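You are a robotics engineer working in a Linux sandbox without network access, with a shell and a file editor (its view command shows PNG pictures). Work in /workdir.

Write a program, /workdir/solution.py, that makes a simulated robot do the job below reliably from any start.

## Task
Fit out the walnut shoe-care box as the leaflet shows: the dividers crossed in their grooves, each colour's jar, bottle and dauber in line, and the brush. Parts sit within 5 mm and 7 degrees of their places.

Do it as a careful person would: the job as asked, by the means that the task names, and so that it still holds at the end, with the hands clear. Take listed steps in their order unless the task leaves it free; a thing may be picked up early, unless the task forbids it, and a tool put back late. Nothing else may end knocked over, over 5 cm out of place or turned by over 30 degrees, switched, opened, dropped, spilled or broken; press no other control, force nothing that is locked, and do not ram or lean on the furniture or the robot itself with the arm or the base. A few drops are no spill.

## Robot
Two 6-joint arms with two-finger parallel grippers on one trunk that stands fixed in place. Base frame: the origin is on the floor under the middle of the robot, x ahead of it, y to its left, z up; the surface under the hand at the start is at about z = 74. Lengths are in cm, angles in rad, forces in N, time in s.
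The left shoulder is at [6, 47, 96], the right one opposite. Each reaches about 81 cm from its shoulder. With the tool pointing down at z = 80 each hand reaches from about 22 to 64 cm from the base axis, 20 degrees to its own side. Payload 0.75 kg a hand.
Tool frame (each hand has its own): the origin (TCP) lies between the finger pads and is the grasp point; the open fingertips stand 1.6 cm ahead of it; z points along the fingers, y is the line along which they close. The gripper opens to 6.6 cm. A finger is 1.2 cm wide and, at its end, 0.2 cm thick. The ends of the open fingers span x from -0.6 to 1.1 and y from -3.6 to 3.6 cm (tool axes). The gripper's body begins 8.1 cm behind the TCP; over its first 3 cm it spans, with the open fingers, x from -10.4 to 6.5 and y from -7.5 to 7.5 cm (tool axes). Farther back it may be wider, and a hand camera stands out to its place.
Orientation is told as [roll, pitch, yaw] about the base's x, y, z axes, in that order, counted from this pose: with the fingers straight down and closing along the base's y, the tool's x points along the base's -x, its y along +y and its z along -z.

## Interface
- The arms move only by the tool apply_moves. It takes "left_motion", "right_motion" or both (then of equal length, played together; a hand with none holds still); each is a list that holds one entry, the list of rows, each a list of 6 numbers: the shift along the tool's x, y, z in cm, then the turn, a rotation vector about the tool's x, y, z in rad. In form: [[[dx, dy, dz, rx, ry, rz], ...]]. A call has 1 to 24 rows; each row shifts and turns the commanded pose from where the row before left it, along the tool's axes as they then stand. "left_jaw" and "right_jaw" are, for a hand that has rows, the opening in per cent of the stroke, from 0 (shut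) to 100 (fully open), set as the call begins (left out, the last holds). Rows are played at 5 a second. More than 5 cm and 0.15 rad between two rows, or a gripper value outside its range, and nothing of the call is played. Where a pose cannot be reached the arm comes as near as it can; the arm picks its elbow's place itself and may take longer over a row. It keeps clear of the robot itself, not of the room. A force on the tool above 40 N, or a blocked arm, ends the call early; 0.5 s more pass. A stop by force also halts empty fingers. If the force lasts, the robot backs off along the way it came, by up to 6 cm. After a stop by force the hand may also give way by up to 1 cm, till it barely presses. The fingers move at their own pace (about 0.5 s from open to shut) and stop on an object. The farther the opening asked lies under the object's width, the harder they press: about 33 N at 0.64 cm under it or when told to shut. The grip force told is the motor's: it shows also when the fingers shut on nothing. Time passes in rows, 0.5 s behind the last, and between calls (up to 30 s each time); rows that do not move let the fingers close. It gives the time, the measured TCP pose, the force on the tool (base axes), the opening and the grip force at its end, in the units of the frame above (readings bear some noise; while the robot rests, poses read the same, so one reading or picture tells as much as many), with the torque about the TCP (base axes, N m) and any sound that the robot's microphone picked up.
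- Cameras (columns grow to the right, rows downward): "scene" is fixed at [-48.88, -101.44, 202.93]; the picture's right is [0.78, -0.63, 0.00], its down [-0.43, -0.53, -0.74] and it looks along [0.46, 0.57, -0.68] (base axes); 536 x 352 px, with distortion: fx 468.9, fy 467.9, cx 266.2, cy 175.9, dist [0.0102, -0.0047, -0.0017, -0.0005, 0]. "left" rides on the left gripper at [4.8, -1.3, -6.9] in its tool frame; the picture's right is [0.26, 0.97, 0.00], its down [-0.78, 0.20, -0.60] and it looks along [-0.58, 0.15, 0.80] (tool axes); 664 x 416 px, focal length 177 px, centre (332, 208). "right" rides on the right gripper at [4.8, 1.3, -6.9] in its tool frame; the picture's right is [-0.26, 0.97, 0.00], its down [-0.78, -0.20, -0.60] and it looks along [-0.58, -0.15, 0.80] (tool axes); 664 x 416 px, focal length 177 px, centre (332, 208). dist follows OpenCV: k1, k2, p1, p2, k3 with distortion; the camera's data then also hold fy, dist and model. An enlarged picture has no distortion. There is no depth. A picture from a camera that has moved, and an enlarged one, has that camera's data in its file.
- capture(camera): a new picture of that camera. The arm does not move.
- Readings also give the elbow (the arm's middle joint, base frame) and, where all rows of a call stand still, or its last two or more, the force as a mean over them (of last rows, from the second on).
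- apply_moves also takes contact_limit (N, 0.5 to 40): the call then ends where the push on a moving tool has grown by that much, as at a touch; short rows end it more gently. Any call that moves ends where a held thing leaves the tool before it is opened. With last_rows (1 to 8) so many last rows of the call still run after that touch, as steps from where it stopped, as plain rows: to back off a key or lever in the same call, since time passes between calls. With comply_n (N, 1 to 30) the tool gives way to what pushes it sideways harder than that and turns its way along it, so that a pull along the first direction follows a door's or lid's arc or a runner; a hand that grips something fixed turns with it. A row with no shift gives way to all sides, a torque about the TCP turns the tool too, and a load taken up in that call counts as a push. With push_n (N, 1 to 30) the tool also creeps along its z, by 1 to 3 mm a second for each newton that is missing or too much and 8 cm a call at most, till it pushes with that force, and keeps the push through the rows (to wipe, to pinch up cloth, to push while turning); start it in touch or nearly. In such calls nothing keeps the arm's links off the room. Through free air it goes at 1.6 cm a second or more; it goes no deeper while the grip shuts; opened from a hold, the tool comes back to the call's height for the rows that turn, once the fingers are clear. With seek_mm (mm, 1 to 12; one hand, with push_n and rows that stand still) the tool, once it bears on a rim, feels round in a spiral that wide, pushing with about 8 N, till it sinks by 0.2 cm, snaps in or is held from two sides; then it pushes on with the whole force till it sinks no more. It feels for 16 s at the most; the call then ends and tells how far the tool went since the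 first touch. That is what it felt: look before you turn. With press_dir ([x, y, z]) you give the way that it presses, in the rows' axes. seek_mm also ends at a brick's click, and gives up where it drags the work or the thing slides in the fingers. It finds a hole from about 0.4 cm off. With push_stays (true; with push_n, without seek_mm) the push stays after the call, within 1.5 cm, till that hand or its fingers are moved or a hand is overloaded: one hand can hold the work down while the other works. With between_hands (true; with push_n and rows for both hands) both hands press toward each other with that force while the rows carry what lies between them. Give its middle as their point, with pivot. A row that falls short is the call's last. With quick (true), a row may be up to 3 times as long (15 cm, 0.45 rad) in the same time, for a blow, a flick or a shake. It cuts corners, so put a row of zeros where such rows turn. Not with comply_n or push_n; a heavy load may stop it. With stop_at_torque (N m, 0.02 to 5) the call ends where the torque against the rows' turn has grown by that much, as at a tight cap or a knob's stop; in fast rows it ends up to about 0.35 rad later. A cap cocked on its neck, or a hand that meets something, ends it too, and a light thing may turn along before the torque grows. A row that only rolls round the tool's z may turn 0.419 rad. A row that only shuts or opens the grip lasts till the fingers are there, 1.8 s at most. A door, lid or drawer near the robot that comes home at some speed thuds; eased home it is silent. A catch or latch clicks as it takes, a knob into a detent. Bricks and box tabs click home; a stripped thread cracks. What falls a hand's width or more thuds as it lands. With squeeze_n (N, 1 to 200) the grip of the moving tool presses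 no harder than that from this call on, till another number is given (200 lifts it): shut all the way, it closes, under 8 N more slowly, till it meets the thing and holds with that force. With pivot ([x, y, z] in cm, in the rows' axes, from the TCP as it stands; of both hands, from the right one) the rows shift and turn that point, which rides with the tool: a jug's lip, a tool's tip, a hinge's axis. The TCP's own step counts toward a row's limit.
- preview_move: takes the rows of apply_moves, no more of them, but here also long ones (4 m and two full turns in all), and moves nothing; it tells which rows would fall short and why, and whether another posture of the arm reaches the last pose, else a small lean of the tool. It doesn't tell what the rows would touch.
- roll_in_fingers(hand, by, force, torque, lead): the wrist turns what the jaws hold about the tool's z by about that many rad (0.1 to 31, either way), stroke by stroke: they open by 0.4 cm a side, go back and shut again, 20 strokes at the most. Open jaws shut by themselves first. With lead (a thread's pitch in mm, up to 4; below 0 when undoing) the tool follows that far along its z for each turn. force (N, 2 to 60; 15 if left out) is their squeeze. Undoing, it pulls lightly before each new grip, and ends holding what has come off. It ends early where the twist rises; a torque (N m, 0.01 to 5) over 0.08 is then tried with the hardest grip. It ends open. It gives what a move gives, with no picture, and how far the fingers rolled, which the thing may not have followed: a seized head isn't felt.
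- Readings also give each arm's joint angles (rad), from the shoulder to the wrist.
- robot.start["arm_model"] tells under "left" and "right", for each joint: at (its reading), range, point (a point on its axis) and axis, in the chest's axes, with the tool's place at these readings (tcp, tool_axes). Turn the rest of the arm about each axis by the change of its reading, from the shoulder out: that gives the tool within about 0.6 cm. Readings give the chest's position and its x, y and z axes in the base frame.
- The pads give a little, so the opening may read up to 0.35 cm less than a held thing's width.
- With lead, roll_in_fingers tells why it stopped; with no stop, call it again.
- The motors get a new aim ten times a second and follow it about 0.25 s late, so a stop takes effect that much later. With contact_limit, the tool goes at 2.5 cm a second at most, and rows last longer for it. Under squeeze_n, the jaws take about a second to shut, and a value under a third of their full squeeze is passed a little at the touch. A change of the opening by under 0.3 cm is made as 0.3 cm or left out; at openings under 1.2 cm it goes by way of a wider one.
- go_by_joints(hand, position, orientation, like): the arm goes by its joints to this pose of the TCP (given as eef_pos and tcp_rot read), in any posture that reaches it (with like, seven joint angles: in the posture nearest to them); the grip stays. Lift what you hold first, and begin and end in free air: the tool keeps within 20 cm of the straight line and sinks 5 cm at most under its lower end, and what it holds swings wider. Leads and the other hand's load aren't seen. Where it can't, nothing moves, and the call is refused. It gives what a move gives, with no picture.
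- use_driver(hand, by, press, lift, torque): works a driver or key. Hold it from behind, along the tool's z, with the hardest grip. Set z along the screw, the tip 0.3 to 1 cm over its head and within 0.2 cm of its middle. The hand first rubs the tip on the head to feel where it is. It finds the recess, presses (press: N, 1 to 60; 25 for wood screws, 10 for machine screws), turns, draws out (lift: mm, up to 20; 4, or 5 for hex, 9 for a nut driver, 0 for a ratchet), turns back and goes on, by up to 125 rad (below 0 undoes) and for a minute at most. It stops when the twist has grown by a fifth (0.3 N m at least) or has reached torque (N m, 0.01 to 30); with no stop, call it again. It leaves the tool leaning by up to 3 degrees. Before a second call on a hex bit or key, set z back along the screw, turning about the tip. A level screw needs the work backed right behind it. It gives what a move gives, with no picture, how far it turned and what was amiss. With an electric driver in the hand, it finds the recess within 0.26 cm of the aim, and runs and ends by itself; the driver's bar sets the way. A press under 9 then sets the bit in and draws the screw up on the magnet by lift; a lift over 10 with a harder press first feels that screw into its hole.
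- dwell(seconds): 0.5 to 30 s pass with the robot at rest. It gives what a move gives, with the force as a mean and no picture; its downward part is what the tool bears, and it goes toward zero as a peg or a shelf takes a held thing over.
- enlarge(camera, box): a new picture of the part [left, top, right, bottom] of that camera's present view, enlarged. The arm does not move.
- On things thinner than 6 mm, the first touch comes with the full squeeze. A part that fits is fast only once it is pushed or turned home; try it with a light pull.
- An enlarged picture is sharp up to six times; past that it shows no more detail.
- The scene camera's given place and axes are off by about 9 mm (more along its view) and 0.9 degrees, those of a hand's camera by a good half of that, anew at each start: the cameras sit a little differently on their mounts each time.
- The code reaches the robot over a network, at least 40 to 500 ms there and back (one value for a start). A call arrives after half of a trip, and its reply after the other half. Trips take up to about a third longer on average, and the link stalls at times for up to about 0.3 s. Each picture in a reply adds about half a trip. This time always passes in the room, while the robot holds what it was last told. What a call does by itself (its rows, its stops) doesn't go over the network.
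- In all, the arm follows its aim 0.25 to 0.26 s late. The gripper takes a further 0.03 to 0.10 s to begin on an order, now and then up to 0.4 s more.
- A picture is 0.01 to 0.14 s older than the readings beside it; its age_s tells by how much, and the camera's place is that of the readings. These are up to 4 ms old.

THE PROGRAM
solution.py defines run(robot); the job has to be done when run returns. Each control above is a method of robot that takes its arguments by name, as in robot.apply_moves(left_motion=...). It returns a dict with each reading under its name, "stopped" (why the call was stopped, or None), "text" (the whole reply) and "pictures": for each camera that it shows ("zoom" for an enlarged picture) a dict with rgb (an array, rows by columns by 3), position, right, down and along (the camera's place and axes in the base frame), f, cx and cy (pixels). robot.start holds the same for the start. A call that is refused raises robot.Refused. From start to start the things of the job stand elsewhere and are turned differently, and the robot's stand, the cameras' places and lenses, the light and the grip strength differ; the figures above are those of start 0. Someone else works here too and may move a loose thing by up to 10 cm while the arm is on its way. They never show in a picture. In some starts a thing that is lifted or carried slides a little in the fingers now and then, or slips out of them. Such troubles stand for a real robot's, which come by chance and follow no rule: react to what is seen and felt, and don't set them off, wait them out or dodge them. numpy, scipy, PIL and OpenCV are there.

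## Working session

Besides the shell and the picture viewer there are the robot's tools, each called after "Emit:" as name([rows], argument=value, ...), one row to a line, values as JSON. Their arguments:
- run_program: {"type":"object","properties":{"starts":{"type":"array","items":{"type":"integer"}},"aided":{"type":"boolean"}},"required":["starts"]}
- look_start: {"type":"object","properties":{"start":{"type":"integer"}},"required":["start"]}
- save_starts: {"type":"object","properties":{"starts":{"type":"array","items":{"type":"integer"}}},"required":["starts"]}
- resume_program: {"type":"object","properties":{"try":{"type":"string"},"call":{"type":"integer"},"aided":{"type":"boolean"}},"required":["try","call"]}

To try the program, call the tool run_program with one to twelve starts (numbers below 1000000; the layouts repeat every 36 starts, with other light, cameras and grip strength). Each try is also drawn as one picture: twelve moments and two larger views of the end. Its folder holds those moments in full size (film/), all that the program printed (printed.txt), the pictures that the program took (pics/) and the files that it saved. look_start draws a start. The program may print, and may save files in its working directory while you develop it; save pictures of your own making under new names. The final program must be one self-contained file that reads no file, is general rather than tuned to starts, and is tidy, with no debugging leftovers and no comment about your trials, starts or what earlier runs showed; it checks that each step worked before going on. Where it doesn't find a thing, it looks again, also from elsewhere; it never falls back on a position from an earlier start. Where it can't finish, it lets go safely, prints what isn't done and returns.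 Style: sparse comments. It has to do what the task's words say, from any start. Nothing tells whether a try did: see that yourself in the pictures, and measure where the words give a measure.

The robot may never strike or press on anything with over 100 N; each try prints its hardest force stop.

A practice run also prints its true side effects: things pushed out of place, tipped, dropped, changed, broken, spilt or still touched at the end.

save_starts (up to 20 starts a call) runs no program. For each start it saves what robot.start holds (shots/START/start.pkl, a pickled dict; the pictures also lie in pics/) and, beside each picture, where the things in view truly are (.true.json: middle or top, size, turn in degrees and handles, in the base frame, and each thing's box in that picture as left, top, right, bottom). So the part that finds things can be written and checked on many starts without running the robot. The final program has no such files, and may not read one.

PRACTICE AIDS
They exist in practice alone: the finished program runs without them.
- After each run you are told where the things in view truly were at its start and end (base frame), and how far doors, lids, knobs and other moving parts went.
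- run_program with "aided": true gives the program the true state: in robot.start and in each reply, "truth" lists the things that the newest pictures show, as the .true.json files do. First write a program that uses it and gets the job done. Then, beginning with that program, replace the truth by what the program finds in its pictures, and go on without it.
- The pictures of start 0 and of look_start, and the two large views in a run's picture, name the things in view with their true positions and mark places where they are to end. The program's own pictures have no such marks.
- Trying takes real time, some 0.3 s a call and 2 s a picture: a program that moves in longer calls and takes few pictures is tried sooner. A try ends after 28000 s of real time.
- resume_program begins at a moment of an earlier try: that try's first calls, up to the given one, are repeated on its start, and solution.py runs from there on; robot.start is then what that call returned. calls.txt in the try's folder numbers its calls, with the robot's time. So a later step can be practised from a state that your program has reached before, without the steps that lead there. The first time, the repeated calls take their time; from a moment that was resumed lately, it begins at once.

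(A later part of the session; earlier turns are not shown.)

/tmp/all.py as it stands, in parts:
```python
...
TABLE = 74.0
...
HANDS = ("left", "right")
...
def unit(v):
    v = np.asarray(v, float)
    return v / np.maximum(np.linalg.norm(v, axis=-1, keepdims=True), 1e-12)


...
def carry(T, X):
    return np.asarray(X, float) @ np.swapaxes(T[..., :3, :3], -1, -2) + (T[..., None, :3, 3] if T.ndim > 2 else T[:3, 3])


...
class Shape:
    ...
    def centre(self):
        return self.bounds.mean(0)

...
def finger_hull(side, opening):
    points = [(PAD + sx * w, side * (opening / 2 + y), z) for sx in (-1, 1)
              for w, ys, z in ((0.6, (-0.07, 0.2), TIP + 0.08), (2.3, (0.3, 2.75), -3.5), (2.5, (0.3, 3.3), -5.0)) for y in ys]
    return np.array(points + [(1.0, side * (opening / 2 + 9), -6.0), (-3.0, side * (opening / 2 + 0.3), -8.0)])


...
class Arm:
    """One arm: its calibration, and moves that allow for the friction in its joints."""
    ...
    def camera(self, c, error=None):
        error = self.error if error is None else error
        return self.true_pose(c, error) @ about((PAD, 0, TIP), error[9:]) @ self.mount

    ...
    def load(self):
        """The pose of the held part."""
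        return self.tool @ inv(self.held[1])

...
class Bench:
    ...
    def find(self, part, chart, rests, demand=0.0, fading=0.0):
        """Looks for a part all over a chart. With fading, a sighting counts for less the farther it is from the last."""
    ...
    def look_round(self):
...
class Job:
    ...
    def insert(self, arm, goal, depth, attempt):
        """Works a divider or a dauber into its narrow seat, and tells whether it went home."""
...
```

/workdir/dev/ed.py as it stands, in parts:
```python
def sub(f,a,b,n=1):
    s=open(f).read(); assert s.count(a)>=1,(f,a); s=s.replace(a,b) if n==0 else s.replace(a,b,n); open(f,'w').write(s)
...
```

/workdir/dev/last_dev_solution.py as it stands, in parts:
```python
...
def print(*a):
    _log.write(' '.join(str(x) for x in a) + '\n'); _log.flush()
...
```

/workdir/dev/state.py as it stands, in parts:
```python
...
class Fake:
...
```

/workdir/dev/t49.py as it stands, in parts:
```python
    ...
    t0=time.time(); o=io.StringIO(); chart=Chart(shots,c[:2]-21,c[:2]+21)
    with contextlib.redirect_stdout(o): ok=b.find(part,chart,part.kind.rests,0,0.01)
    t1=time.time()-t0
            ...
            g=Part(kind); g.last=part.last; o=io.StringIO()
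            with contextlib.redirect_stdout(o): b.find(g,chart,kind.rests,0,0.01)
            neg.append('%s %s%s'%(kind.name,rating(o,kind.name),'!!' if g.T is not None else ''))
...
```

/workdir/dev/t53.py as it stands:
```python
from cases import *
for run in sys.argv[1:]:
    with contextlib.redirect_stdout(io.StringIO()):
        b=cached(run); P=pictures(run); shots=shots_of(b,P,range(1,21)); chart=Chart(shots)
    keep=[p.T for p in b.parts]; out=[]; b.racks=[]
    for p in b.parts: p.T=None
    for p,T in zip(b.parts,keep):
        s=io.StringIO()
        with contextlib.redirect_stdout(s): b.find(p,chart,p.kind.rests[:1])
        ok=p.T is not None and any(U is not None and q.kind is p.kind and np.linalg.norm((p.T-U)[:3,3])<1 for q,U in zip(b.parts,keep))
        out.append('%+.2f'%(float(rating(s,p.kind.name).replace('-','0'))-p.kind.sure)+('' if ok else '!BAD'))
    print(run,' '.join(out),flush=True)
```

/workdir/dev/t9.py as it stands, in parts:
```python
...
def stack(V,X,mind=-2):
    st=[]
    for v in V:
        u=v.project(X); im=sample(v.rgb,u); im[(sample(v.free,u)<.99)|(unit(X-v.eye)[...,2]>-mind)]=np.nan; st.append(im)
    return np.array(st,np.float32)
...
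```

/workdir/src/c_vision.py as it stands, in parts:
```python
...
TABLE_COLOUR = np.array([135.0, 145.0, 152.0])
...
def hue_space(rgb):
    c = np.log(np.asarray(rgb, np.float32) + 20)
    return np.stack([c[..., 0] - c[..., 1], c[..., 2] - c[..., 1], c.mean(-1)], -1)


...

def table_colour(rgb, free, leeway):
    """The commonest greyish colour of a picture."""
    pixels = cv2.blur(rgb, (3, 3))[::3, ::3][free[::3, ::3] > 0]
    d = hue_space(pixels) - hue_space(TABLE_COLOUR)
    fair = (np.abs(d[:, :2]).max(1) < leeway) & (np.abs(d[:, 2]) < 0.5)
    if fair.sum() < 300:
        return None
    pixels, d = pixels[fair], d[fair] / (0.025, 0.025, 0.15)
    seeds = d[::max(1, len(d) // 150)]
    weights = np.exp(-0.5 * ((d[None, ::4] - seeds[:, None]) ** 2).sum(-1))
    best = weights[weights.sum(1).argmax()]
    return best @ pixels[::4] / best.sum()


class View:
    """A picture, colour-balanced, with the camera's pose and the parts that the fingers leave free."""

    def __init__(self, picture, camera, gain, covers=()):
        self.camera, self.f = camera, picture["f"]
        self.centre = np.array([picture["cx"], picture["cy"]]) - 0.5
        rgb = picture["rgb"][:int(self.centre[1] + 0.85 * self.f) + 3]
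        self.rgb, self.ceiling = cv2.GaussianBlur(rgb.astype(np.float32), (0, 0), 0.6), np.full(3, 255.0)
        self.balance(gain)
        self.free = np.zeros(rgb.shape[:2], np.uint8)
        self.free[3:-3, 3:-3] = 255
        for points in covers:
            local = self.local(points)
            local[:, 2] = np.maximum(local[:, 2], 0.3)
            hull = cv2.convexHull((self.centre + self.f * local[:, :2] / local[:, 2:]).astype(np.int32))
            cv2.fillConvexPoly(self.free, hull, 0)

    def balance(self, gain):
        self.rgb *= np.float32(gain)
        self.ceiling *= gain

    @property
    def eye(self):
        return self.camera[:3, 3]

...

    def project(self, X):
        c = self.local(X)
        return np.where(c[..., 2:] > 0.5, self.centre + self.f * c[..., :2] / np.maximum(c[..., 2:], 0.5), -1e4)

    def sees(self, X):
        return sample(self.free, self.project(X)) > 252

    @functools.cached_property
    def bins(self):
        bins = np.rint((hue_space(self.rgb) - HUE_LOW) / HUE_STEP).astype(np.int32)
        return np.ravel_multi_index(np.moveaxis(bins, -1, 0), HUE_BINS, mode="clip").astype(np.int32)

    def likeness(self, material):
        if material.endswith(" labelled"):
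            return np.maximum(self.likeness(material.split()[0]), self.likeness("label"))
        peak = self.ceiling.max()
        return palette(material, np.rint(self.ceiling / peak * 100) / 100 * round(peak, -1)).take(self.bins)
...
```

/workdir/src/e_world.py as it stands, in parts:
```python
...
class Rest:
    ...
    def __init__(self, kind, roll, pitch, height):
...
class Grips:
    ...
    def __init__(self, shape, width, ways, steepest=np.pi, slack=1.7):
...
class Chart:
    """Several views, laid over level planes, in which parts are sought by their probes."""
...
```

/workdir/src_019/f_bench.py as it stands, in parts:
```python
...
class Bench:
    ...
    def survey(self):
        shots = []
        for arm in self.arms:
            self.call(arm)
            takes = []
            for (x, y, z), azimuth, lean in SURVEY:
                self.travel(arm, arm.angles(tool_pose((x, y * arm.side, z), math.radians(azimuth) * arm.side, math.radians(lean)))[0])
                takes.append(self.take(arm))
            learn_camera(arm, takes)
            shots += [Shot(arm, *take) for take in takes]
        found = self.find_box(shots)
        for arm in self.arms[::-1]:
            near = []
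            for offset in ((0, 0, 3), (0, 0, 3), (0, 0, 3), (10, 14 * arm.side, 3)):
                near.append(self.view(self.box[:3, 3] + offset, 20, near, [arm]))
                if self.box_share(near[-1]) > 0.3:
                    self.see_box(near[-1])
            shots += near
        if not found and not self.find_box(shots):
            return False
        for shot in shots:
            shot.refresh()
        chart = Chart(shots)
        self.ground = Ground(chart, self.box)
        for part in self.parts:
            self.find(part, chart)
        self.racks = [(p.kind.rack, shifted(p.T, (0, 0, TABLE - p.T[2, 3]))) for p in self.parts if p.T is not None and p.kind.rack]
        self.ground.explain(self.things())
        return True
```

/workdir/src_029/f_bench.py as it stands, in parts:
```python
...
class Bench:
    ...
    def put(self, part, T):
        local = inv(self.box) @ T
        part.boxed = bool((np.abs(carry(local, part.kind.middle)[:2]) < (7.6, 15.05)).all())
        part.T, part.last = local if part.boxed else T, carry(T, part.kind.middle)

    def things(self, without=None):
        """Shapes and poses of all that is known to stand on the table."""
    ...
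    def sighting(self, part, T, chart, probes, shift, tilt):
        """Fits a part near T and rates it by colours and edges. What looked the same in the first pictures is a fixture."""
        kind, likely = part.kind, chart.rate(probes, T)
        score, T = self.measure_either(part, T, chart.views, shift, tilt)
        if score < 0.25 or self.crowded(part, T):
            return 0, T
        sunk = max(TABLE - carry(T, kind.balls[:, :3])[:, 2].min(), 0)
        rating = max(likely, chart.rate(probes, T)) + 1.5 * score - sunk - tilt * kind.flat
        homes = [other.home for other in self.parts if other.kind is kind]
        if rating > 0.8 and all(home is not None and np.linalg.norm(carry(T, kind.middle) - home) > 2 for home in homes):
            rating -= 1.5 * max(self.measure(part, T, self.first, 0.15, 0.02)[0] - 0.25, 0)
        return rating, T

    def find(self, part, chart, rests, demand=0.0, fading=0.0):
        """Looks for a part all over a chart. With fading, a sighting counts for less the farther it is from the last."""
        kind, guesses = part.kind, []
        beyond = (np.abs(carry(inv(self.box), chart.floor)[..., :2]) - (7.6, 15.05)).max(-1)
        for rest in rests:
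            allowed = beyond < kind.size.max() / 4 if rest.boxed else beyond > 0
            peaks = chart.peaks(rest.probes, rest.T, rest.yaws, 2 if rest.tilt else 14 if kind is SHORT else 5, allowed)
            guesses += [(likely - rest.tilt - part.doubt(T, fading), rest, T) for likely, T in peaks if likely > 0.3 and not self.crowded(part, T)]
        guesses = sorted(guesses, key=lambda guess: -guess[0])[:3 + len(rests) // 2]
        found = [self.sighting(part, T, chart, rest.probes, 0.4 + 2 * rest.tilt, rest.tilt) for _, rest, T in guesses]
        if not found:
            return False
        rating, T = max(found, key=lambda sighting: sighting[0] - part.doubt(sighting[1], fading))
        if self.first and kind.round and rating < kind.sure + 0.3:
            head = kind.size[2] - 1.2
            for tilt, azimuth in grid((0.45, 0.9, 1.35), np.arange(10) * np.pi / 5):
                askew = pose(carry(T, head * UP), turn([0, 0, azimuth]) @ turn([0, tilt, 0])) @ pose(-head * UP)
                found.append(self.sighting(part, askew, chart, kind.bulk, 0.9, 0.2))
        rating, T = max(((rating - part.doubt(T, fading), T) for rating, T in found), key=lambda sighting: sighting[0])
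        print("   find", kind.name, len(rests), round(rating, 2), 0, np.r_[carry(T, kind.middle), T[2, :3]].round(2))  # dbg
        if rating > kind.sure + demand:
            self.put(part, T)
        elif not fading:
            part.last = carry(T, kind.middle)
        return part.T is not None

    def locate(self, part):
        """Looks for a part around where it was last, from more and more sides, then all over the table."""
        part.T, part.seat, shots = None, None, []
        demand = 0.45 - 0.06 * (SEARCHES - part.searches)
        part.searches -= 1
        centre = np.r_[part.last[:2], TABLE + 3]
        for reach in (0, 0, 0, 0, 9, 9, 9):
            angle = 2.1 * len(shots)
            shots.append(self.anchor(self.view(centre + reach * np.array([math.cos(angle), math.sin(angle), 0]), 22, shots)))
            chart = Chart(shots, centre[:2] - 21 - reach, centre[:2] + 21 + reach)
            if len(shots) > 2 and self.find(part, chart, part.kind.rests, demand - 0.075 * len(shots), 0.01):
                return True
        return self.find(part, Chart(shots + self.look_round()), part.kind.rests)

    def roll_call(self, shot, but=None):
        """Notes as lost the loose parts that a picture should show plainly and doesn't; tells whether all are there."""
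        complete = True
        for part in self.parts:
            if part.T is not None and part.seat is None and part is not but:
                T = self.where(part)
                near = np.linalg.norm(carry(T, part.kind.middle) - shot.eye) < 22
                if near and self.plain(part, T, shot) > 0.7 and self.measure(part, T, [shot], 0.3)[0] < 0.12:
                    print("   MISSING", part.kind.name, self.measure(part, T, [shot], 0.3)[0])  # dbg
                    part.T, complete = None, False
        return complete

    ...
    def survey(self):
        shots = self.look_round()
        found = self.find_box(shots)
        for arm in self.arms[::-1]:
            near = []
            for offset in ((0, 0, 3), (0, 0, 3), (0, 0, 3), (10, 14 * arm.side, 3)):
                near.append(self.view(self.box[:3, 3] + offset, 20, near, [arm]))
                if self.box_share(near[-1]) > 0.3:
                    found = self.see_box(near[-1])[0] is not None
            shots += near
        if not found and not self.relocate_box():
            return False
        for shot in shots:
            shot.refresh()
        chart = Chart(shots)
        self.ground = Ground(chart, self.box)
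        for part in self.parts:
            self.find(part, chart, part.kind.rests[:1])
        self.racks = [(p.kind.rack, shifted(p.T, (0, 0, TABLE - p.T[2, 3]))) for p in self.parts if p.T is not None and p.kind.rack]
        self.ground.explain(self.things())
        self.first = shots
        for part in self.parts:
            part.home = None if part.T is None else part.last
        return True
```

```bash
cd /workdir/dev; cat > t56.py <<'E'
from cases import *
rows=[]
def stats(start,tag):
    for h in HANDS:
        arm=Arm(Fake(start),h); p=start['pictures'][h]
        v=View(p,arm.mount,1,[finger_hull(s,6.6) for s in (1,-1)])
        c=table_colour(v.rgb,v.free,0.3)
        if c is None: print('none',tag,h); continue
        raw=p['rgb'][:v.free.shape[0]].astype(np.float32)
        m=(np.abs(cv2.blur(raw,(7,7))-c).max(-1)<8)&(v.free>0)
        m=cv2.erode(m.astype(np.uint8),np.ones((5,5)))>0
        hp=raw-cv2.blur(raw,(3,3)); noise=hp[m].std()/c.mean()*100 if m.sum()>50 else np.nan
        g=cv2.GaussianBlur(raw.mean(-1),(0,0),0.5); e=np.hypot(*np.gradient(g)); e2=np.hypot(*np.gradient(cv2.GaussianBlur(g,(0,0),2)))
        top=e2>np.percentile(e2,98); sharp=cv2.dilate(e,np.ones((3,3)))[top].mean()/e2[top].mean()
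        q=hue_space(c)-hue_space(TABLE_COLOUR)
        rows.append((tag,h,c.mean(),q[0],q[1],noise,sharp,(raw[v.free>0].max(-1)>253).mean(),p['f']))
for d in sorted(glob.glob('/workdir/shots/2[0-9][0-9][0-9]')): stats(pickle.load(open(d+'/start.pkl','rb')),d[-4:])
stats(pickle.load(open('/workdir/runs/031_start1005/rec.pkl','rb'))['start'],'1005')
pickle.dump(rows,open('light.pkl','wb'))
A=np.array([r[2:] for r in rows])
for k,n in enumerate('level r-g b-g noise sharp clipped f'.split()):
    o=[i for i in np.argsort(A[:,k]) if np.isfinite(A[i,k])]
    print(n,np.nanpercentile(A[:,k],[5,50,95]).round(2),'low',[(rows[i][0]+rows[i][1][0],round(float(A[i,k]),2)) for i in o[:5]],'\n      high',[(rows[i][0]+rows[i][1][0],round(float(A[i,k]),2)) for i in o[-5:]],'1005:',A[-2:,k].round(2))
E
python3 t56.py
```

```text
level [115.46 139.3  169.65] low [('2098l', 89.25), ('2030l', 98.24), ('2133r', 99.03), ('2102r', 100.95), ('2102l', 104.55)] 
      high [('2015l', 184.74), ('2143r', 185.96), ('2022r', 192.74), ('1005l', 196.68), ('2031r', 212.06)] 1005: [196.68 141.2 ]
r-g [0.01 0.06 0.11] low [('2137r', -0.06), ('2065l', -0.04), ('2159l', -0.02), ('2001r', -0.02), ('2037r', -0.01)] 
      high [('2061r', 0.13), ('2136l', 0.13), ('2105r', 0.13), ('2116l', 0.14), ('2041r', 0.14)] 1005: [0.11 0.05]
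b-g [-0.13 -0.08 -0.03] low [('2136l', -0.16), ('2104l', -0.16), ('2017r', -0.15), ('2121l', -0.15), ('2131r', -0.14)] 
      high [('2159l', -0.02), ('2010l', -0.01), ('2096r', -0.01), ('2000l', 0.0), ('2137r', 0.02)] 1005: [-0.06 -0.08]
noise [0.47 0.85 1.43] low [('2074l', 0.38), ('2094l', 0.4), ('2128l', 0.4), ('2114r', 0.42), ('2064l', 0.43)] 
      high [('2097r', 1.59), ('2030l', 1.66), ('2062r', 1.75), ('2053r', 1.79), ('2133r', 2.0)] 1005: [0.83 1.12]
sharp [2.24 2.93 3.72] low [('2096l', 2.1), ('2094l', 2.14), ('2125r', 2.15), ('2024r', 2.16), ('2068r', 2.17)] 
      high [('2002l', 3.88), ('2041l', 3.89), ('2103l', 3.9), ('2059l', 3.96), ('2131l', 4.12)] 1005: [3.19 3.44]
clipped [0.   0.   0.05] low [('2000r', 0.0), ('2017l', 0.0), ('2020r', 0.0), ('2019r', 0.0), ('2024l', 0.0)] 
      high [('2143r', 0.1), ('2031r', 0.12), ('1005l', 0.14), ('2105r', 0.19), ('2062r', 0.39)] 1005: [0.14 0.  ]
f [177.1 177.1 177.1] low [('2000l', 177.1), ('2000r', 177.1), ('2001l', 177.1), ('2001r', 177.1), ('2002l', 177.1)] 
      high [('2158r', 177.1), ('2159l', 177.1), ('2159r', 177.1), ('1005l', 177.1), ('1005r', 177.1)] 1005: [177.1 177.1]
```

```bash
cd /workdir; python3 - <<'E'
import cv2,numpy as np
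L='2098l 2031r 2062r 2105r 2137r 2133r 2136l 2096l 2022r 2030l 2143r 2053r'.split(); ims=[]
for t in L:
    im=cv2.imread(f'shots/{t[:4]}/pics/000_{"left" if t[4]=="l" else "right"}.png'); im=cv2.resize(im,None,fx=0.6,fy=0.6,interpolation=cv2.INTER_AREA)
    cv2.putText(im,t,(5,240),0,0.7,(0,255,255),2); ims.append(im)
cv2.imwrite('view/a.png',np.vstack([np.hstack(ims[i:i+3]) for i in range(0,12,3)]))
E
```

```text
(no output)
```

View /workdir/view/a.png

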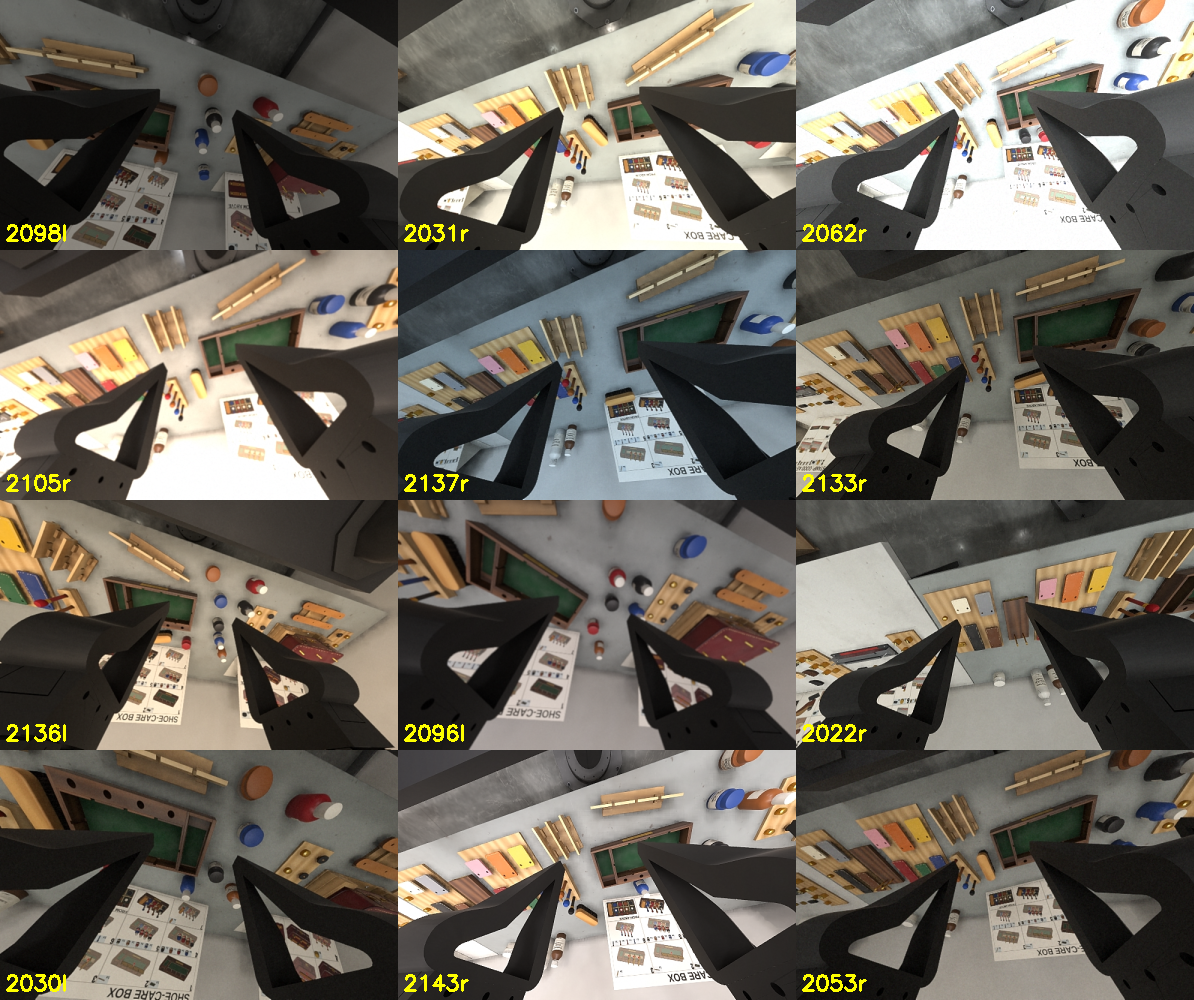

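```bash
cd /workdir/dev; cat > /tmp/e2.py <<'E'
import sys; sys.path.insert(0,'/workdir/dev')
from ed import *
s=open(V).read()
a=s.index('def table_colour'); b=s.index('class View:')
s=s[:a]+s[b:]
open(V,'w').write(s)
sub(V,'''    @functools.cached_property
    def bins(self):''','''    def rays(self, step=1):
        v, u = np.indices(self.free.shape, np.float32)[:, ::step, ::step]
        return unit(np.stack([u - self.centre[0], v - self.centre[1], np.full_like(u, self.f)], -1)) @ self.camera[:3, :3].T

    def table_colour(self, cast, leeway):
        """The commonest greyish colour where the picture shows the work area."""
        rays = self.rays(3)
        X = self.eye + rays * (TABLE - self.eye[2]) / np.minimum(rays[..., 2:], -1e-3)
        pixels = cv2.blur(self.rgb, (3, 3))[::3, ::3][(self.free[::3, ::3] > 0) & (np.abs(X[..., :2] - (43, 0)) < (23, 52)).all(-1)] / cast
        d = hue_space(pixels) - hue_space(TABLE_COLOUR)
        fair = (np.abs(d[:, :2]).max(1) < leeway) & (np.abs(d[:, 2]) < 0.65)
        if fair.sum() < 300:
            return None
        pixels, d = pixels[fair], d[fair] / (0.025, 0.025, 0.15)
        seeds = d[::max(1, len(d) // 150)]
        weights = np.exp(-0.5 * ((d[None, ::4] - seeds[:, None]) ** 2).sum(-1))
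        best = weights[weights.sum(1).argmax()]
        return best @ pixels[::4] / best.sum()

    @functools.cached_property
    def bins(self):''')
sub(V,'''    def __init__(self, picture, camera, gain, covers=()):''','''    def __init__(self, picture, camera, covers=()):''')
sub(V,'''np.full(3, 255.0)
        self.balance(gain)
''','''np.full(3, 255.0)
''')
sub(V,'''    def balance(self, gain):
        self.rgb *= np.float32(gain)
        self.ceiling *= gain
''','''    def balance(self, table):
        self.rgb *= np.float32(TABLE_COLOUR / table)
        self.ceiling *= TABLE_COLOUR / table
''')
sub(V,'''"""A picture, colour-balanced, with the camera's pose and the parts that the fingers leave free."""''','''"""A picture with the camera's pose and the parts that the fingers leave free."""''')
E
sed -n '/^class Shot/,/^class Calibration/p' ../src/e_world.py | head -5; python3 - <<'E'
import sys; sys.path.insert(0,'/workdir/dev')
from ed import *
sub(B,'''        part.T, part.last = local if part.boxed else T, carry(T, part.kind.middle)
''','''        part.T, part.last = local if part.boxed else T, carry(T, part.kind.middle)
        part.home = part.last if part.home is None else part.home
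''')
sub(B,'''        for part in self.parts:
            part.home = None if part.T is None else part.last
''','')
sub(B,'''        if rating > 0.8 and all(home is not None''','''        if rating > 0.8 and self.first and all(home is not None''')
sub(B,'''    def find(self, part, chart, rests, demand=0.0, fading=0.0):
        """Looks for a part all over a chart. With fading, a sighting counts for less the farther it is from the last."""
        kind, guesses = part.kind, []
''','''    def find(self, part, chart, demand=0.0, fading=0.0):
        """Looks for a part all over a chart. With fading, a sighting counts for less the farther it is from the last."""
        kind, guesses = part.kind, []
        rests = kind.rests[:1] if part.home is None else kind.rests
''')
sub(B,'if self.first and kind.round and rating','if len(rests) > 1 and kind.round and rating')
sub(B,'self.find(part, chart, part.kind.rests, demand','self.find(part, chart, demand')
sub(B,'''        return self.find(part, Chart(shots + self.look_round()), part.kind.rests)''','''        part.vain += [part.last] * 2 * (part.home is None)
        return self.find(part, Chart(shots + self.look_round()))''')
sub(B,'self.find(part, chart, part.kind.rests[:1])','self.find(part, chart)')
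sub('/workdir/dev/state.py','b.find(p,chart,p.kind.rests[:1])','b.find(p,chart)')
sub('/workdir/dev/t53.py','b.find(p,chart,p.kind.rests[:1])','p.home=None; b.find(p,chart)')
sub('/workdir/dev/t49.py','b.find(part,chart,part.kind.rests,0,0.01)','b.find(part,chart,0,0.01)')
sub('/workdir/dev/t49.py','b.find(g,chart,kind.rests,0,0.01)','g.home=g.last+99; b.find(g,chart,0,0.01)')
E
cd ..; ./build.sh dev/hook.py dev/main_exp.py
```

```text
class Shot(View):
    """A hand camera's picture; its pose follows the arm's calibration."""

    def __init__(self, arm, picture, angles, opening):
        covers = [finger_hull(side, opening) for side in (1, -1)]
```

Emit:
run_program(starts=[2062,2031,2105,2098,2137,2133,2143,2136,2096,2030], aided=true)

```text
start 2062: the program ran to its end; ended at 1642 s after 611 calls; force stops 2, the hardest at 46 N; side effects: none; picture: runs/040_start2062/film.png
truly, at the start (base frame, cm): walnut shoe-care box middle [52.7, -11.5, 76.2], turned -90.0 degrees; long divider middle [39.1, -15.8, 76.5], turned -82.0 degrees; short divider middle [39.2, -33.8, 76.5], turned 16.0 degrees; short divider middle [40.4, -37.9, 76.5], turned 16.0 degrees; short divider middle [41.6, -41.9, 76.5], turned 16.0 degrees; black polish jar middle [66.1, -20.2, 76.6], turned 80.0 degrees; black tint bottle middle [44.8, 14.5, 78.2], turned -58.0 degrees; black dauber middle [65.8, -44.2, 79.8], turned -90.0 degrees; brown polish jar middle [36.6, 9.8, 76.6], turned 14.0 degrees; brown tint bottle middle [64.8, 2.0, 78.2], turned 97.0 degrees; brown dauber middle [57.4, -44.3, 79.8], turned -90.0 degrees; red polish jar middle [67.4, -12.4, 76.6], turned -92.0 degrees; red tint bottle middle [37.8, 27.4, 78.2], turned 169.0 degrees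; red dauber middle [53.2, -44.3, 79.8], turned -90.0 degrees; blue polish jar middle [71.3, 20.4, 76.6], turned -64.0 degrees; blue tint bottle middle [53.2, 13.6, 78.2], turned 41.0 degrees
truly, at the end (base frame, cm): walnut shoe-care box middle [52.7, -11.5, 76.2], turned -90.0 degrees; long divider middle [51.6, -8.8, 76.7], turned -90.0 degrees; short divider middle [39.2, -33.9, 76.5], turned 16.0 degrees; short divider middle [51.6, -14.5, 76.7], turned 0.0 degrees; short divider middle [41.5, -41.9, 76.5], turned 16.0 degrees; black polish jar middle [66.1, -20.2, 76.6], turned 80.0 degrees; black tint bottle middle [44.8, 14.5, 78.2], turned -58.0 degrees; black dauber middle [65.8, -44.2, 79.8], turned -90.0 degrees; brown polish jar middle [36.6, 9.8, 76.6], turned 14.0 degrees; brown tint bottle middle [64.8, 2.0, 78.2], turned 97.0 degrees; brown dauber middle [57.4, -44.3, 79.8], turned -90.0 degrees; red polish jar middle [67.4, -12.4, 76.6], turned -92.0 degrees; red tint bottle middle [37.8, 27.4, 78.2], turned 169.0 degrees; red dauber middle [53.2, -44.3, 79.8], turned -90.0 degrees; blue polish jar middle [71.3, 20.4, 76.6], turned -64.0 degrees; blue tint bottle middle [53.2, 13.6, 78.2], turned 41.0 degrees

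start 2031: the program ran to its end; ended at 1391 s after 599 calls; force stops 0; side effects: none; picture: runs/040_start2031/film.png
truly, at the start (base frame, cm): walnut shoe-care box middle [53.9, 7.0, 76.2], turned -89.0 degrees; long divider middle [37.3, 9.1, 76.5], turned -70.0 degrees; short divider middle [39.3, -12.8, 76.5], turned -6.0 degrees; short divider middle [38.9, -17.0, 76.5], turned -6.0 degrees; short divider middle [38.4, -21.2, 76.5], turned -6.0 degrees; black polish jar middle [55.3, 38.2, 76.6], turned 174.0 degrees; black tint bottle middle [69.9, 13.9, 78.2], turned -153.0 degrees; black dauber middle [69.3, -23.6, 79.8], turned -85.0 degrees; brown polish jar middle [46.8, 37.4, 76.6], turned -24.0 degrees; brown tint bottle middle [37.8, 46.6, 78.2], turned -4.0 degrees; brown dauber middle [61.0, -24.4, 79.8], turned -85.0 degrees; red polish jar middle [72.9, 39.4, 76.6], turned -104.0 degrees; red tint bottle middle [34.5, 35.1, 78.2], turned 119.0 degrees; red dauber middle [56.8, -24.8, 79.8], turned -85.0 degrees; blue polish jar middle [45.1, 27.9, 76.6], turned 74.0 degrees; blue tint bottle middle [63.6, 29.0, 78.2], turned 147.0 degrees
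truly, at the end (base frame, cm): walnut shoe-care box middle [54.0, 7.0, 76.2], turned -89.0 degrees; long divider middle [52.9, 9.7, 76.7], turned -89.0 degrees; short divider middle [52.9, 9.8, 76.7], turned -179.0 degrees; short divider middle [52.8, 15.5, 76.7], turned -179.0 degrees; short divider middle [53.0, 4.0, 76.7], turned -179.0 degrees; black polish jar middle [50.0, 18.3, 77.6], turned 159.0 degrees; black tint bottle middle [55.9, 18.5, 79.2], turned -94.0 degrees; black dauber middle [60.1, 18.5, 80.2], turned 22.0 degrees; brown polish jar middle [50.1, 12.5, 77.6], turned -54.0 degrees; brown tint bottle middle [56.0, 12.6, 79.2], turned 37.0 degrees; brown dauber middle [60.2, 12.7, 80.2], turned -114.0 degrees; red polish jar middle [50.1, 6.6, 77.6], turned -177.0 degrees; red tint bottle middle [56.0, 6.9, 79.2], turned -166.0 degrees; red dauber middle [60.3, 6.9, 80.2], turned 20.0 degrees; blue polish jar middle [50.4, 0.9, 77.6], turned 0.0 degrees; blue tint bottle middle [56.1, 1.1, 79.2], turned 88.0 degrees

start 2105: the program ran to its end; ended at 1088 s after 527 calls; force stops 0; side effects: none; picture: runs/040_start2105/film.png
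truly, at the start (base frame, cm): walnut shoe-care box middle [47.4, -7.5, 76.2], turned -90.0 degrees; long divider middle [32.6, -5.7, 76.5], turned -75.0 degrees; short divider middle [35.3, -27.2, 76.5], turned -3.0 degrees; short divider middle [35.1, -31.4, 76.5], turned -3.0 degrees; short divider middle [34.8, -35.6, 76.5], turned -3.0 degrees; black polish jar middle [57.5, 12.9, 76.6], turned -166.0 degrees; black tint bottle middle [42.0, 24.7, 78.2], turned -26.0 degrees; black dauber middle [67.2, -37.9, 79.8], turned -90.0 degrees; brown polish jar middle [30.4, 28.7, 76.6], turned 65.0 degrees; brown tint bottle middle [62.8, 23.1, 78.2], turned -129.0 degrees; brown dauber middle [58.8, -37.9, 79.8], turned -90.0 degrees; red polish jar middle [61.8, -4.1, 76.6], turned -146.0 degrees; red tint bottle middle [27.2, 11.4, 78.2], turned -2.0 degrees; red dauber middle [54.6, -37.9, 79.8], turned -90.0 degrees; blue polish jar middle [40.9, 13.9, 76.6], turned 50.0 degrees; blue tint bottle middle [49.8, 21.8, 78.2], turned 142.0 degrees
truly, at the end (base frame, cm): walnut shoe-care box middle [47.3, -7.5, 76.2], turned -89.0 degrees; long divider middle [46.3, -4.7, 76.7], turned -89.0 degrees; short divider middle [46.2, -4.7, 76.7], turned -179.0 degrees; short divider middle [46.2, 1.1, 76.7], turned -179.0 degrees; short divider middle [46.3, -10.5, 76.7], turned 1.0 degrees; black polish jar middle [43.5, 3.9, 77.6], turned -166.0 degrees; black tint bottle middle [49.0, 4.0, 79.2], turned -86.0 degrees; black dauber middle [53.4, 4.1, 80.2], turned -74.0 degrees; brown polish jar middle [43.4, -1.9, 77.6], turned -40.0 degrees; brown tint bottle middle [49.2, -1.9, 79.2], turned -173.0 degrees; brown dauber middle [53.5, -1.8, 80.2], turned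 -136.0 degrees; red polish jar middle [43.6, -7.4, 77.6], turned -71.0 degrees; red tint bottle middle [49.2, -7.2, 79.2], turned -17.0 degrees; red dauber middle [53.5, -7.6, 80.2], turned -90.0 degrees; blue polish jar middle [43.4, -13.2, 77.6], turned 125.0 degrees; blue tint bottle middle [49.3, -13.4, 79.2], turned 23.0 degrees

start 2098: the program ran to its end; ended at 993 s after 546 calls; force stops 0; side effects: none; picture: runs/040_start2098/film.png
truly, at the start (base frame, cm): walnut shoe-care box middle [52.7, -11.5, 76.2], turned -90.0 degrees; long divider middle [39.1, -15.8, 76.5], turned -82.0 degrees; short divider middle [39.2, -33.8, 76.5], turned 16.0 degrees; short divider middle [40.4, -37.9, 76.5], turned 16.0 degrees; short divider middle [41.6, -41.9, 76.5], turned 16.0 degrees; black polish jar middle [66.1, -20.2, 76.6], turned 80.0 degrees; black tint bottle middle [44.9, 14.5, 78.2], turned -58.0 degrees; black dauber middle [65.8, -44.2, 79.8], turned -90.0 degrees; brown polish jar middle [36.6, 9.8, 76.6], turned 14.0 degrees; brown tint bottle middle [64.8, 2.0, 78.2], turned 97.0 degrees; brown dauber middle [57.4, -44.3, 79.8], turned -90.0 degrees; red polish jar middle [67.4, -12.4, 76.6], turned -92.0 degrees; red tint bottle middle [37.8, 27.4, 78.2], turned 169.0 degrees; red dauber middle [53.2, -44.3, 79.8], turned -90.0 degrees; blue polish jar middle [71.3, 20.4, 76.6], turned -64.0 degrees; blue tint bottle middle [53.2, 13.6, 78.2], turned 41.0 degrees
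truly, at the end (base frame, cm): walnut shoe-care box middle [52.6, -11.6, 76.2], turned -90.0 degrees; long divider middle [51.5, -8.9, 76.7], turned -90.0 degrees; short divider middle [51.5, -14.7, 76.7], turned -1.0 degrees; short divider middle [51.5, -3.1, 76.7], turned 180.0 degrees; short divider middle [51.5, -8.9, 76.7], turned 0.0 degrees; black polish jar middle [48.8, -0.2, 77.6], turned 139.0 degrees; black tint bottle middle [54.5, -0.2, 79.2], turned 32.0 degrees; black dauber middle [58.9, -0.3, 80.2], turned -137.0 degrees; brown polish jar middle [48.5, -5.9, 77.6], turned 14.0 degrees; brown tint bottle middle [54.5, -6.1, 79.2], turned 112.0 degrees; brown dauber middle [58.8, -5.9, 80.2], turned 45.0 degrees; red polish jar middle [48.6, -11.8, 77.6], turned -3.0 degrees; red tint bottle middle [54.4, -11.7, 79.2], turned 124.0 degrees; red dauber middle [58.7, -11.8, 80.2], turned -105.0 degrees; blue polish jar middle [48.7, -17.3, 77.6], turned 161.0 degrees; blue tint bottle middle [54.3, -17.4, 79.2], turned 42.0 degrees

start 2137: the program ran to its end; ended at 1194 s after 654 calls; force stops 0; side effects: none; picture: runs/040_start2137/film.png
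truly, at the start (base frame, cm): walnut shoe-care box middle [46.2, 9.8, 76.2], turned -91.0 degrees; long divider middle [31.0, 10.3, 76.5], turned -86.0 degrees; short divider middle [36.8, -16.6, 76.5], turned -10.0 degrees; short divider middle [36.1, -20.7, 76.5], turned -10.0 degrees; short divider middle [35.3, -24.9, 76.5], turned -10.0 degrees; black polish jar middle [64.8, 17.7, 76.6], turned -153.0 degrees; black tint bottle middle [40.9, 39.5, 78.2], turned 76.0 degrees; black dauber middle [59.2, -25.1, 79.8], turned -94.0 degrees; brown polish jar middle [30.5, 27.5, 76.6], turned -85.0 degrees; brown tint bottle middle [61.5, 47.1, 78.2], turned 114.0 degrees; brown dauber middle [50.8, -24.4, 79.8], turned -94.0 degrees; red polish jar middle [61.7, 9.6, 76.6], turned -57.0 degrees; red tint bottle middle [30.8, 35.5, 78.2], turned 53.0 degrees; red dauber middle [46.6, -24.1, 79.8], turned -94.0 degrees; blue polish jar middle [63.6, 25.5, 76.6], turned 66.0 degrees; blue tint bottle middle [49.5, 33.5, 78.2], turned -115.0 degrees
truly, at the end (base frame, cm): walnut shoe-care box middle [46.2, 9.9, 76.2], turned -92.0 degrees; long divider middle [45.2, 12.7, 76.7], turned -92.0 degrees; short divider middle [45.1, 12.7, 76.7], turned 178.0 degrees; short divider middle [45.3, 18.5, 76.7], turned 178.0 degrees; short divider middle [45.0, 6.9, 76.7], turned 179.0 degrees; black polish jar middle [42.6, 21.4, 77.6], turned -80.0 degrees; black tint bottle middle [48.3, 21.6, 79.2], turned 59.0 degrees; black dauber middle [52.7, 21.2, 80.2], turned -82.0 degrees; brown polish jar middle [42.4, 15.7, 77.6], turned -87.0 degrees; brown tint bottle middle [48.3, 15.5, 79.2], turned 82.0 degrees; brown dauber middle [52.6, 15.4, 80.2], turned 10.0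 degrees; red polish jar middle [42.3, 10.0, 77.6], turned 16.0 degrees; red tint bottle middle [48.0, 9.6, 79.2], turned -23.0 degrees; red dauber middle [52.4, 9.5, 80.2], turned 39.0 degrees; blue polish jar middle [42.0, 3.9, 77.6], turned 35.0 degrees; blue tint bottle middle [47.9, 3.8, 79.2], turned -176.0 degrees

start 2133: the program ran to its end; ended at 888 s after 500 calls; force stops 0; side effects: none; picture: runs/040_start2133/film.png
truly, at the start (base frame, cm): walnut shoe-care box middle [40.5, -13.6, 76.2], turned -90.0 degrees; long divider middle [27.3, -15.9, 76.5], turned -88.0 degrees; short divider middle [31.2, -33.6, 76.5], turned -2.0 degrees; short divider middle [31.1, -37.8, 76.5], turned -2.0 degrees; short divider middle [31.0, -42.0, 76.5], turned -2.0 degrees; black polish jar middle [51.5, 11.8, 76.6], turned -26.0 degrees; black tint bottle middle [30.9, 9.4, 78.2], turned -177.0 degrees; black dauber middle [53.2, -40.8, 79.8], turned -86.0 degrees; brown polish jar middle [43.9, 9.0, 76.6], turned 167.0 degrees; brown tint bottle middle [55.2, 4.4, 78.2], turned 80.0 degrees; brown dauber middle [44.9, -41.4, 79.8], turned -86.0 degrees; red polish jar middle [62.5, 20.6, 76.6], turned -49.0 degrees; red tint bottle middle [25.1, 20.9, 78.2], turned 14.0 degrees; red dauber middle [40.7, -41.7, 79.8], turned -86.0 degrees; blue polish jar middle [55.0, -3.9, 76.6], turned -162.0 degrees; blue tint bottle middle [39.4, 17.7, 78.2], turned 36.0 degrees
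truly, at the end (base frame, cm): walnut shoe-care box middle [40.5, -13.6, 76.2], turned -90.0 degrees; long divider middle [39.4, -10.8, 76.7], turned -90.0 degrees; short divider middle [39.5, -16.6, 76.7], turned 0.0 degrees; short divider middle [39.4, -10.9, 76.7], turned 0.0 degrees; short divider middle [39.4, -5.0, 76.7], turned 0.0 degrees; black polish jar middle [36.6, -2.3, 77.6], turned -25.0 degrees; black tint bottle middle [42.3, -2.1, 79.2], turned 166.0 degrees; black dauber middle [46.8, -2.1, 80.2], turned -39.0 degrees; brown polish jar middle [36.8, -8.1, 77.6], turned -159.0 degrees; brown tint bottle middle [42.4, -8.1, 79.2], turned 80.0 degrees; brown dauber middle [46.7, -7.9, 80.2], turned -55.0 degrees; red polish jar middle [36.7, -13.8, 77.6], turned -123.0 degrees; red tint bottle middle [42.4, -14.0, 79.2], turned 135.0 degrees; red dauber middle [46.8, -13.6, 80.2], turned -55.0 degrees; blue polish jar middle [36.6, -19.6, 77.6], turned -102.0 degrees; blue tint bottle middle [42.6, -19.3, 79.2], turned -114.0 degrees

start 2143: the program ran to its end; ended at 1064 s after 550 calls; force stops 0; side effects: none; picture: runs/040_start2143/film.png
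truly, at the start (base frame, cm): walnut shoe-care box middle [48.5, 4.7, 76.2], turned -90.0 degrees; long divider middle [31.6, 4.6, 76.5], turned -98.0 degrees; short divider middle [35.1, -14.7, 76.5], turned 5.0 degrees; short divider middle [35.5, -18.9, 76.5], turned 5.0 degrees; short divider middle [35.9, -23.1, 76.5], turned 5.0 degrees; black polish jar middle [51.8, 29.4, 76.6], turned -114.0 degrees; black tint bottle middle [60.6, 26.8, 78.2], turned 64.0 degrees; black dauber middle [58.4, -23.1, 79.8], turned -90.0 degrees; brown polish jar middle [29.0, 28.9, 76.6], turned 44.0 degrees; brown tint bottle middle [40.3, 37.4, 78.2], turned -107.0 degrees; brown dauber middle [50.0, -23.1, 79.8], turned -90.0 degrees; red polish jar middle [61.9, 46.1, 76.6], turned 116.0 degrees; red tint bottle middle [69.7, 36.7, 78.2], turned 111.0 degrees; red dauber middle [45.8, -23.1, 79.8], turned -90.0 degrees; blue polish jar middle [37.7, 28.2, 76.6], turned -45.0 degrees; blue tint bottle middle [60.9, 4.6, 78.2], turned -128.0 degrees
truly, at the end (base frame, cm): walnut shoe-care box middle [48.5, 4.7, 76.2], turned -90.0 degrees; long divider middle [47.4, 7.4, 76.7], turned -90.0 degrees; short divider middle [47.4, 1.7, 76.7], turned -180.0 degrees; short divider middle [47.4, 7.4, 76.7], turned -180.0 degrees; short divider middle [47.4, 13.2, 76.7], turned -180.0 degrees; black polish jar middle [44.5, 16.1, 77.6], turned -128.0 degrees; black tint bottle middle [50.2, 16.2, 79.2], turned 50.0 degrees; black dauber middle [54.7, 16.2, 80.2], turned -58.0 degrees; brown polish jar middle [44.5, 10.2, 77.6], turned 30.0 degrees; brown tint bottle middle [50.4, 10.2, 79.2], turned -166.0 degrees; brown dauber middle [54.7, 10.4, 80.2], turned -148.0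 degrees; red polish jar middle [44.8, 4.5, 77.6], turned 72.0 degrees; red tint bottle middle [50.4, 4.5, 79.2], turned 82.0 degrees; red dauber middle [54.8, 4.6, 80.2], turned -165.0 degrees; blue polish jar middle [44.7, -1.5, 77.6], turned -164.0 degrees; blue tint bottle middle [50.4, -1.5, 79.2], turned -156.0 degrees

start 2136: the program ran to its end; ended at 993 s after 503 calls; force stops 0; side effects: none; picture: runs/040_start2136/film.png
truly, at the start (base frame, cm): walnut shoe-care box middle [42.9, -3.7, 76.2], turned -86.0 degrees; long divider middle [27.1, -4.4, 76.5], turned -105.0 degrees; short divider middle [35.8, -26.6, 76.5], turned -35.0 degrees; short divider middle [33.4, -30.0, 76.5], turned -35.0 degrees; short divider middle [30.9, -33.5, 76.5], turned -35.0 degrees; black polish jar middle [44.0, 22.6, 76.6], turned -99.0 degrees; black tint bottle middle [34.0, 29.9, 78.2], turned 93.0 degrees; black dauber middle [59.0, -31.4, 79.8], turned -81.0 degrees; brown polish jar middle [26.1, 13.6, 76.6], turned 104.0 degrees; brown tint bottle middle [58.9, 30.1, 78.2], turned 69.0 degrees; brown dauber middle [50.7, -32.8, 79.8], turned -81.0 degrees; red polish jar middle [57.6, 11.8, 76.6], turned 143.0 degrees; red tint bottle middle [25.7, 29.0, 78.2], turned -122.0 degrees; red dauber middle [46.5, -33.4, 79.8], turned -81.0 degrees; blue polish jar middle [33.8, 19.4, 76.6], turned -76.0 degrees; blue tint bottle middle [51.3, 25.6, 78.2], turned -78.0 degrees
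truly, at the end (base frame, cm): walnut shoe-care box middle [42.9, -3.7, 76.2], turned -86.0 degrees; long divider middle [41.6, -1.0, 76.7], turned -86.0 degrees; short divider middle [42.0, -6.8, 76.7], turned 4.0 degrees; short divider middle [41.6, -1.0, 76.7], turned -176.0 degrees; short divider middle [41.2, 4.8, 76.7], turned 4.0 degrees; black polish jar middle [38.1, 7.4, 77.6], turned -124.0 degrees; black tint bottle middle [43.9, 7.8, 79.2], turned 129.0 degrees; black dauber middle [48.4, 8.2, 80.2], turned -107.0 degrees; brown polish jar middle [38.7, 1.5, 77.6], turned 63.0 degrees; brown tint bottle middle [44.5, 2.1, 79.2], turned 28.0 degrees; brown dauber middle [48.7, 2.3, 80.2], turned 42.0 degrees; red polish jar middle [39.0, -4.1, 77.6], turned 117.0 degrees; red tint bottle middle [44.7, -3.8, 79.2], turned -28.0 degrees; red dauber middle [49.1, -3.4, 80.2], turned -1.0 degrees; blue polish jar middle [39.5, -10.0, 77.6], turned 48.0 degrees; blue tint bottle middle [45.3, -9.5, 79.2], turned -13.0 degrees

start 2096: the program ran to its end; ended at 993 s after 526 calls; force stops 0; side effects: none; picture: runs/040_start2096/film.png
truly, at the start (base frame, cm): walnut shoe-care box middle [48.4, 1.7, 76.2], turned -108.0 degrees; long divider middle [30.1, -2.1, 76.5], turned -73.0 degrees; short divider middle [32.9, -19.2, 76.5], turned 3.0 degrees; short divider middle [33.1, -23.4, 76.5], turned 3.0 degrees; short divider middle [33.3, -27.6, 76.5], turned 3.0 degrees; black polish jar middle [45.5, 26.2, 76.6], turned 83.0 degrees; black tint bottle middle [37.6, 32.5, 78.2], turned 92.0 degrees; black dauber middle [58.3, -26.5, 79.8], turned -80.0 degrees; brown polish jar middle [25.2, 18.4, 76.6], turned -113.0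 degrees; brown tint bottle middle [67.9, 29.0, 78.2], turned -145.0 degrees; brown dauber middle [50.0, -27.9, 79.8], turned -80.0 degrees; red polish jar middle [56.9, 23.1, 76.6], turned -7.0 degrees; red tint bottle middle [37.7, 24.5, 78.2], turned -75.0 degrees; red dauber middle [45.8, -28.6, 79.8], turned -80.0 degrees; blue polish jar middle [26.2, 38.8, 76.6], turned 63.0 degrees; blue tint bottle middle [46.1, 35.5, 78.2], turned -168.0 degrees
truly, at the end (base frame, cm): walnut shoe-care box middle [48.4, 1.7, 76.2], turned -108.0 degrees; long divider middle [48.3, 4.6, 76.7], turned -108.0 degrees; short divider middle [46.4, -0.9, 76.7], turned 162.0 degrees; short divider middle [50.1, 10.1, 76.7], turned 162.0 degrees; short divider middle [48.2, 4.6, 76.7], turned 162.0 degrees; black polish jar middle [48.3, 13.6, 77.6], turned 64.0 degrees; black tint bottle middle [53.8, 12.1, 79.2], turned 10.0 degrees; black dauber middle [58.0, 10.5, 80.2], turned -9.0 degrees; brown polish jar middle [46.6, 8.1, 77.6], turned -162.0 degrees; brown tint bottle middle [52.0, 6.5, 79.2], turned -149.0 degrees; brown dauber middle [56.2, 5.1, 80.2], turned 21.0 degrees; red polish jar middle [44.5, 2.8, 77.6], turned -26.0 degrees; red tint bottle middle [50.2, 0.8, 79.2], turned 161.0 degrees; red dauber middle [54.4, -0.4, 80.2], turned -174.0 degrees; blue polish jar middle [42.9, -3.0, 77.6], turned -106.0 degrees; blue tint bottle middle [48.4, -4.5, 79.2], turned 54.0 degrees

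start 2030: the program ran to its end; ended at 1003 s after 506 calls; force stops 0; side effects: none; picture: runs/040_start2030/film.png
truly, at the start (base frame, cm): walnut shoe-care box middle [42.2, -8.4, 76.2], turned 91.0 degrees; long divider middle [28.7, -5.6, 76.5], turned -88.0 degrees; short divider middle [28.6, -29.7, 76.5], turned 5.0 degrees; short divider middle [29.0, -33.9, 76.5], turned 5.0 degrees; short divider middle [29.3, -38.1, 76.5], turned 5.0 degrees; black polish jar middle [47.3, 11.7, 76.6], turned -103.0 degrees; black tint bottle middle [45.8, 20.2, 78.2], turned -97.0 degrees; black dauber middle [59.5, -40.1, 79.8], turned -98.0 degrees; brown polish jar middle [27.0, 10.8, 76.6], turned -174.0 degrees; brown tint bottle middle [53.4, 20.5, 78.2], turned -31.0 degrees; brown dauber middle [51.2, -39.0, 79.8], turned -98.0 degrees; red polish jar middle [56.1, -17.5, 76.6], turned 23.0 degrees; red tint bottle middle [27.0, 22.7, 78.2], turned 155.0 degrees; red dauber middle [47.0, -38.4, 79.8], turned -98.0 degrees; blue polish jar middle [34.9, 15.1, 76.6], turned -52.0 degrees; blue tint bottle middle [54.7, 5.1, 78.2], turned 70.0 degrees
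truly, at the end (base frame, cm): walnut shoe-care box middle [42.2, -8.4, 76.2], turned 91.0 degrees; long divider middle [43.3, -11.2, 76.7], turned -89.0 degrees; short divider middle [43.4, -17.0, 76.7], turned 1.0 degrees; short divider middle [43.3, -11.2, 76.7], turned 1.0 degrees; short divider middle [43.2, -5.4, 76.7], turned -179.0 degrees; black polish jar middle [46.6, -19.7, 77.6], turned 124.0 degrees; black tint bottle middle [40.8, -19.8, 79.2], turned -135.0 degrees; black dauber middle [36.2, -20.0, 80.2], turned -67.0 degrees; brown polish jar middle [46.2, -14.0, 77.6], turned 158.0 degrees; brown tint bottle middle [40.6, -14.3, 79.2], turned 15.0 degrees; brown dauber middle [36.0, -14.3, 80.2], turned -51.0 degrees; red polish jar middle [46.2, -8.2, 77.6], turned 39.0 degrees; red tint bottle middle [40.4, -8.4, 79.2], turned 21.0 degrees; red dauber middle [36.0, -8.5, 80.2], turned -66.0 degrees; blue polish jar middle [46.0, -2.5, 77.6], turned 9.0 degrees; blue tint bottle middle [40.5, -2.4, 79.2], turned 41.0 degrees
```

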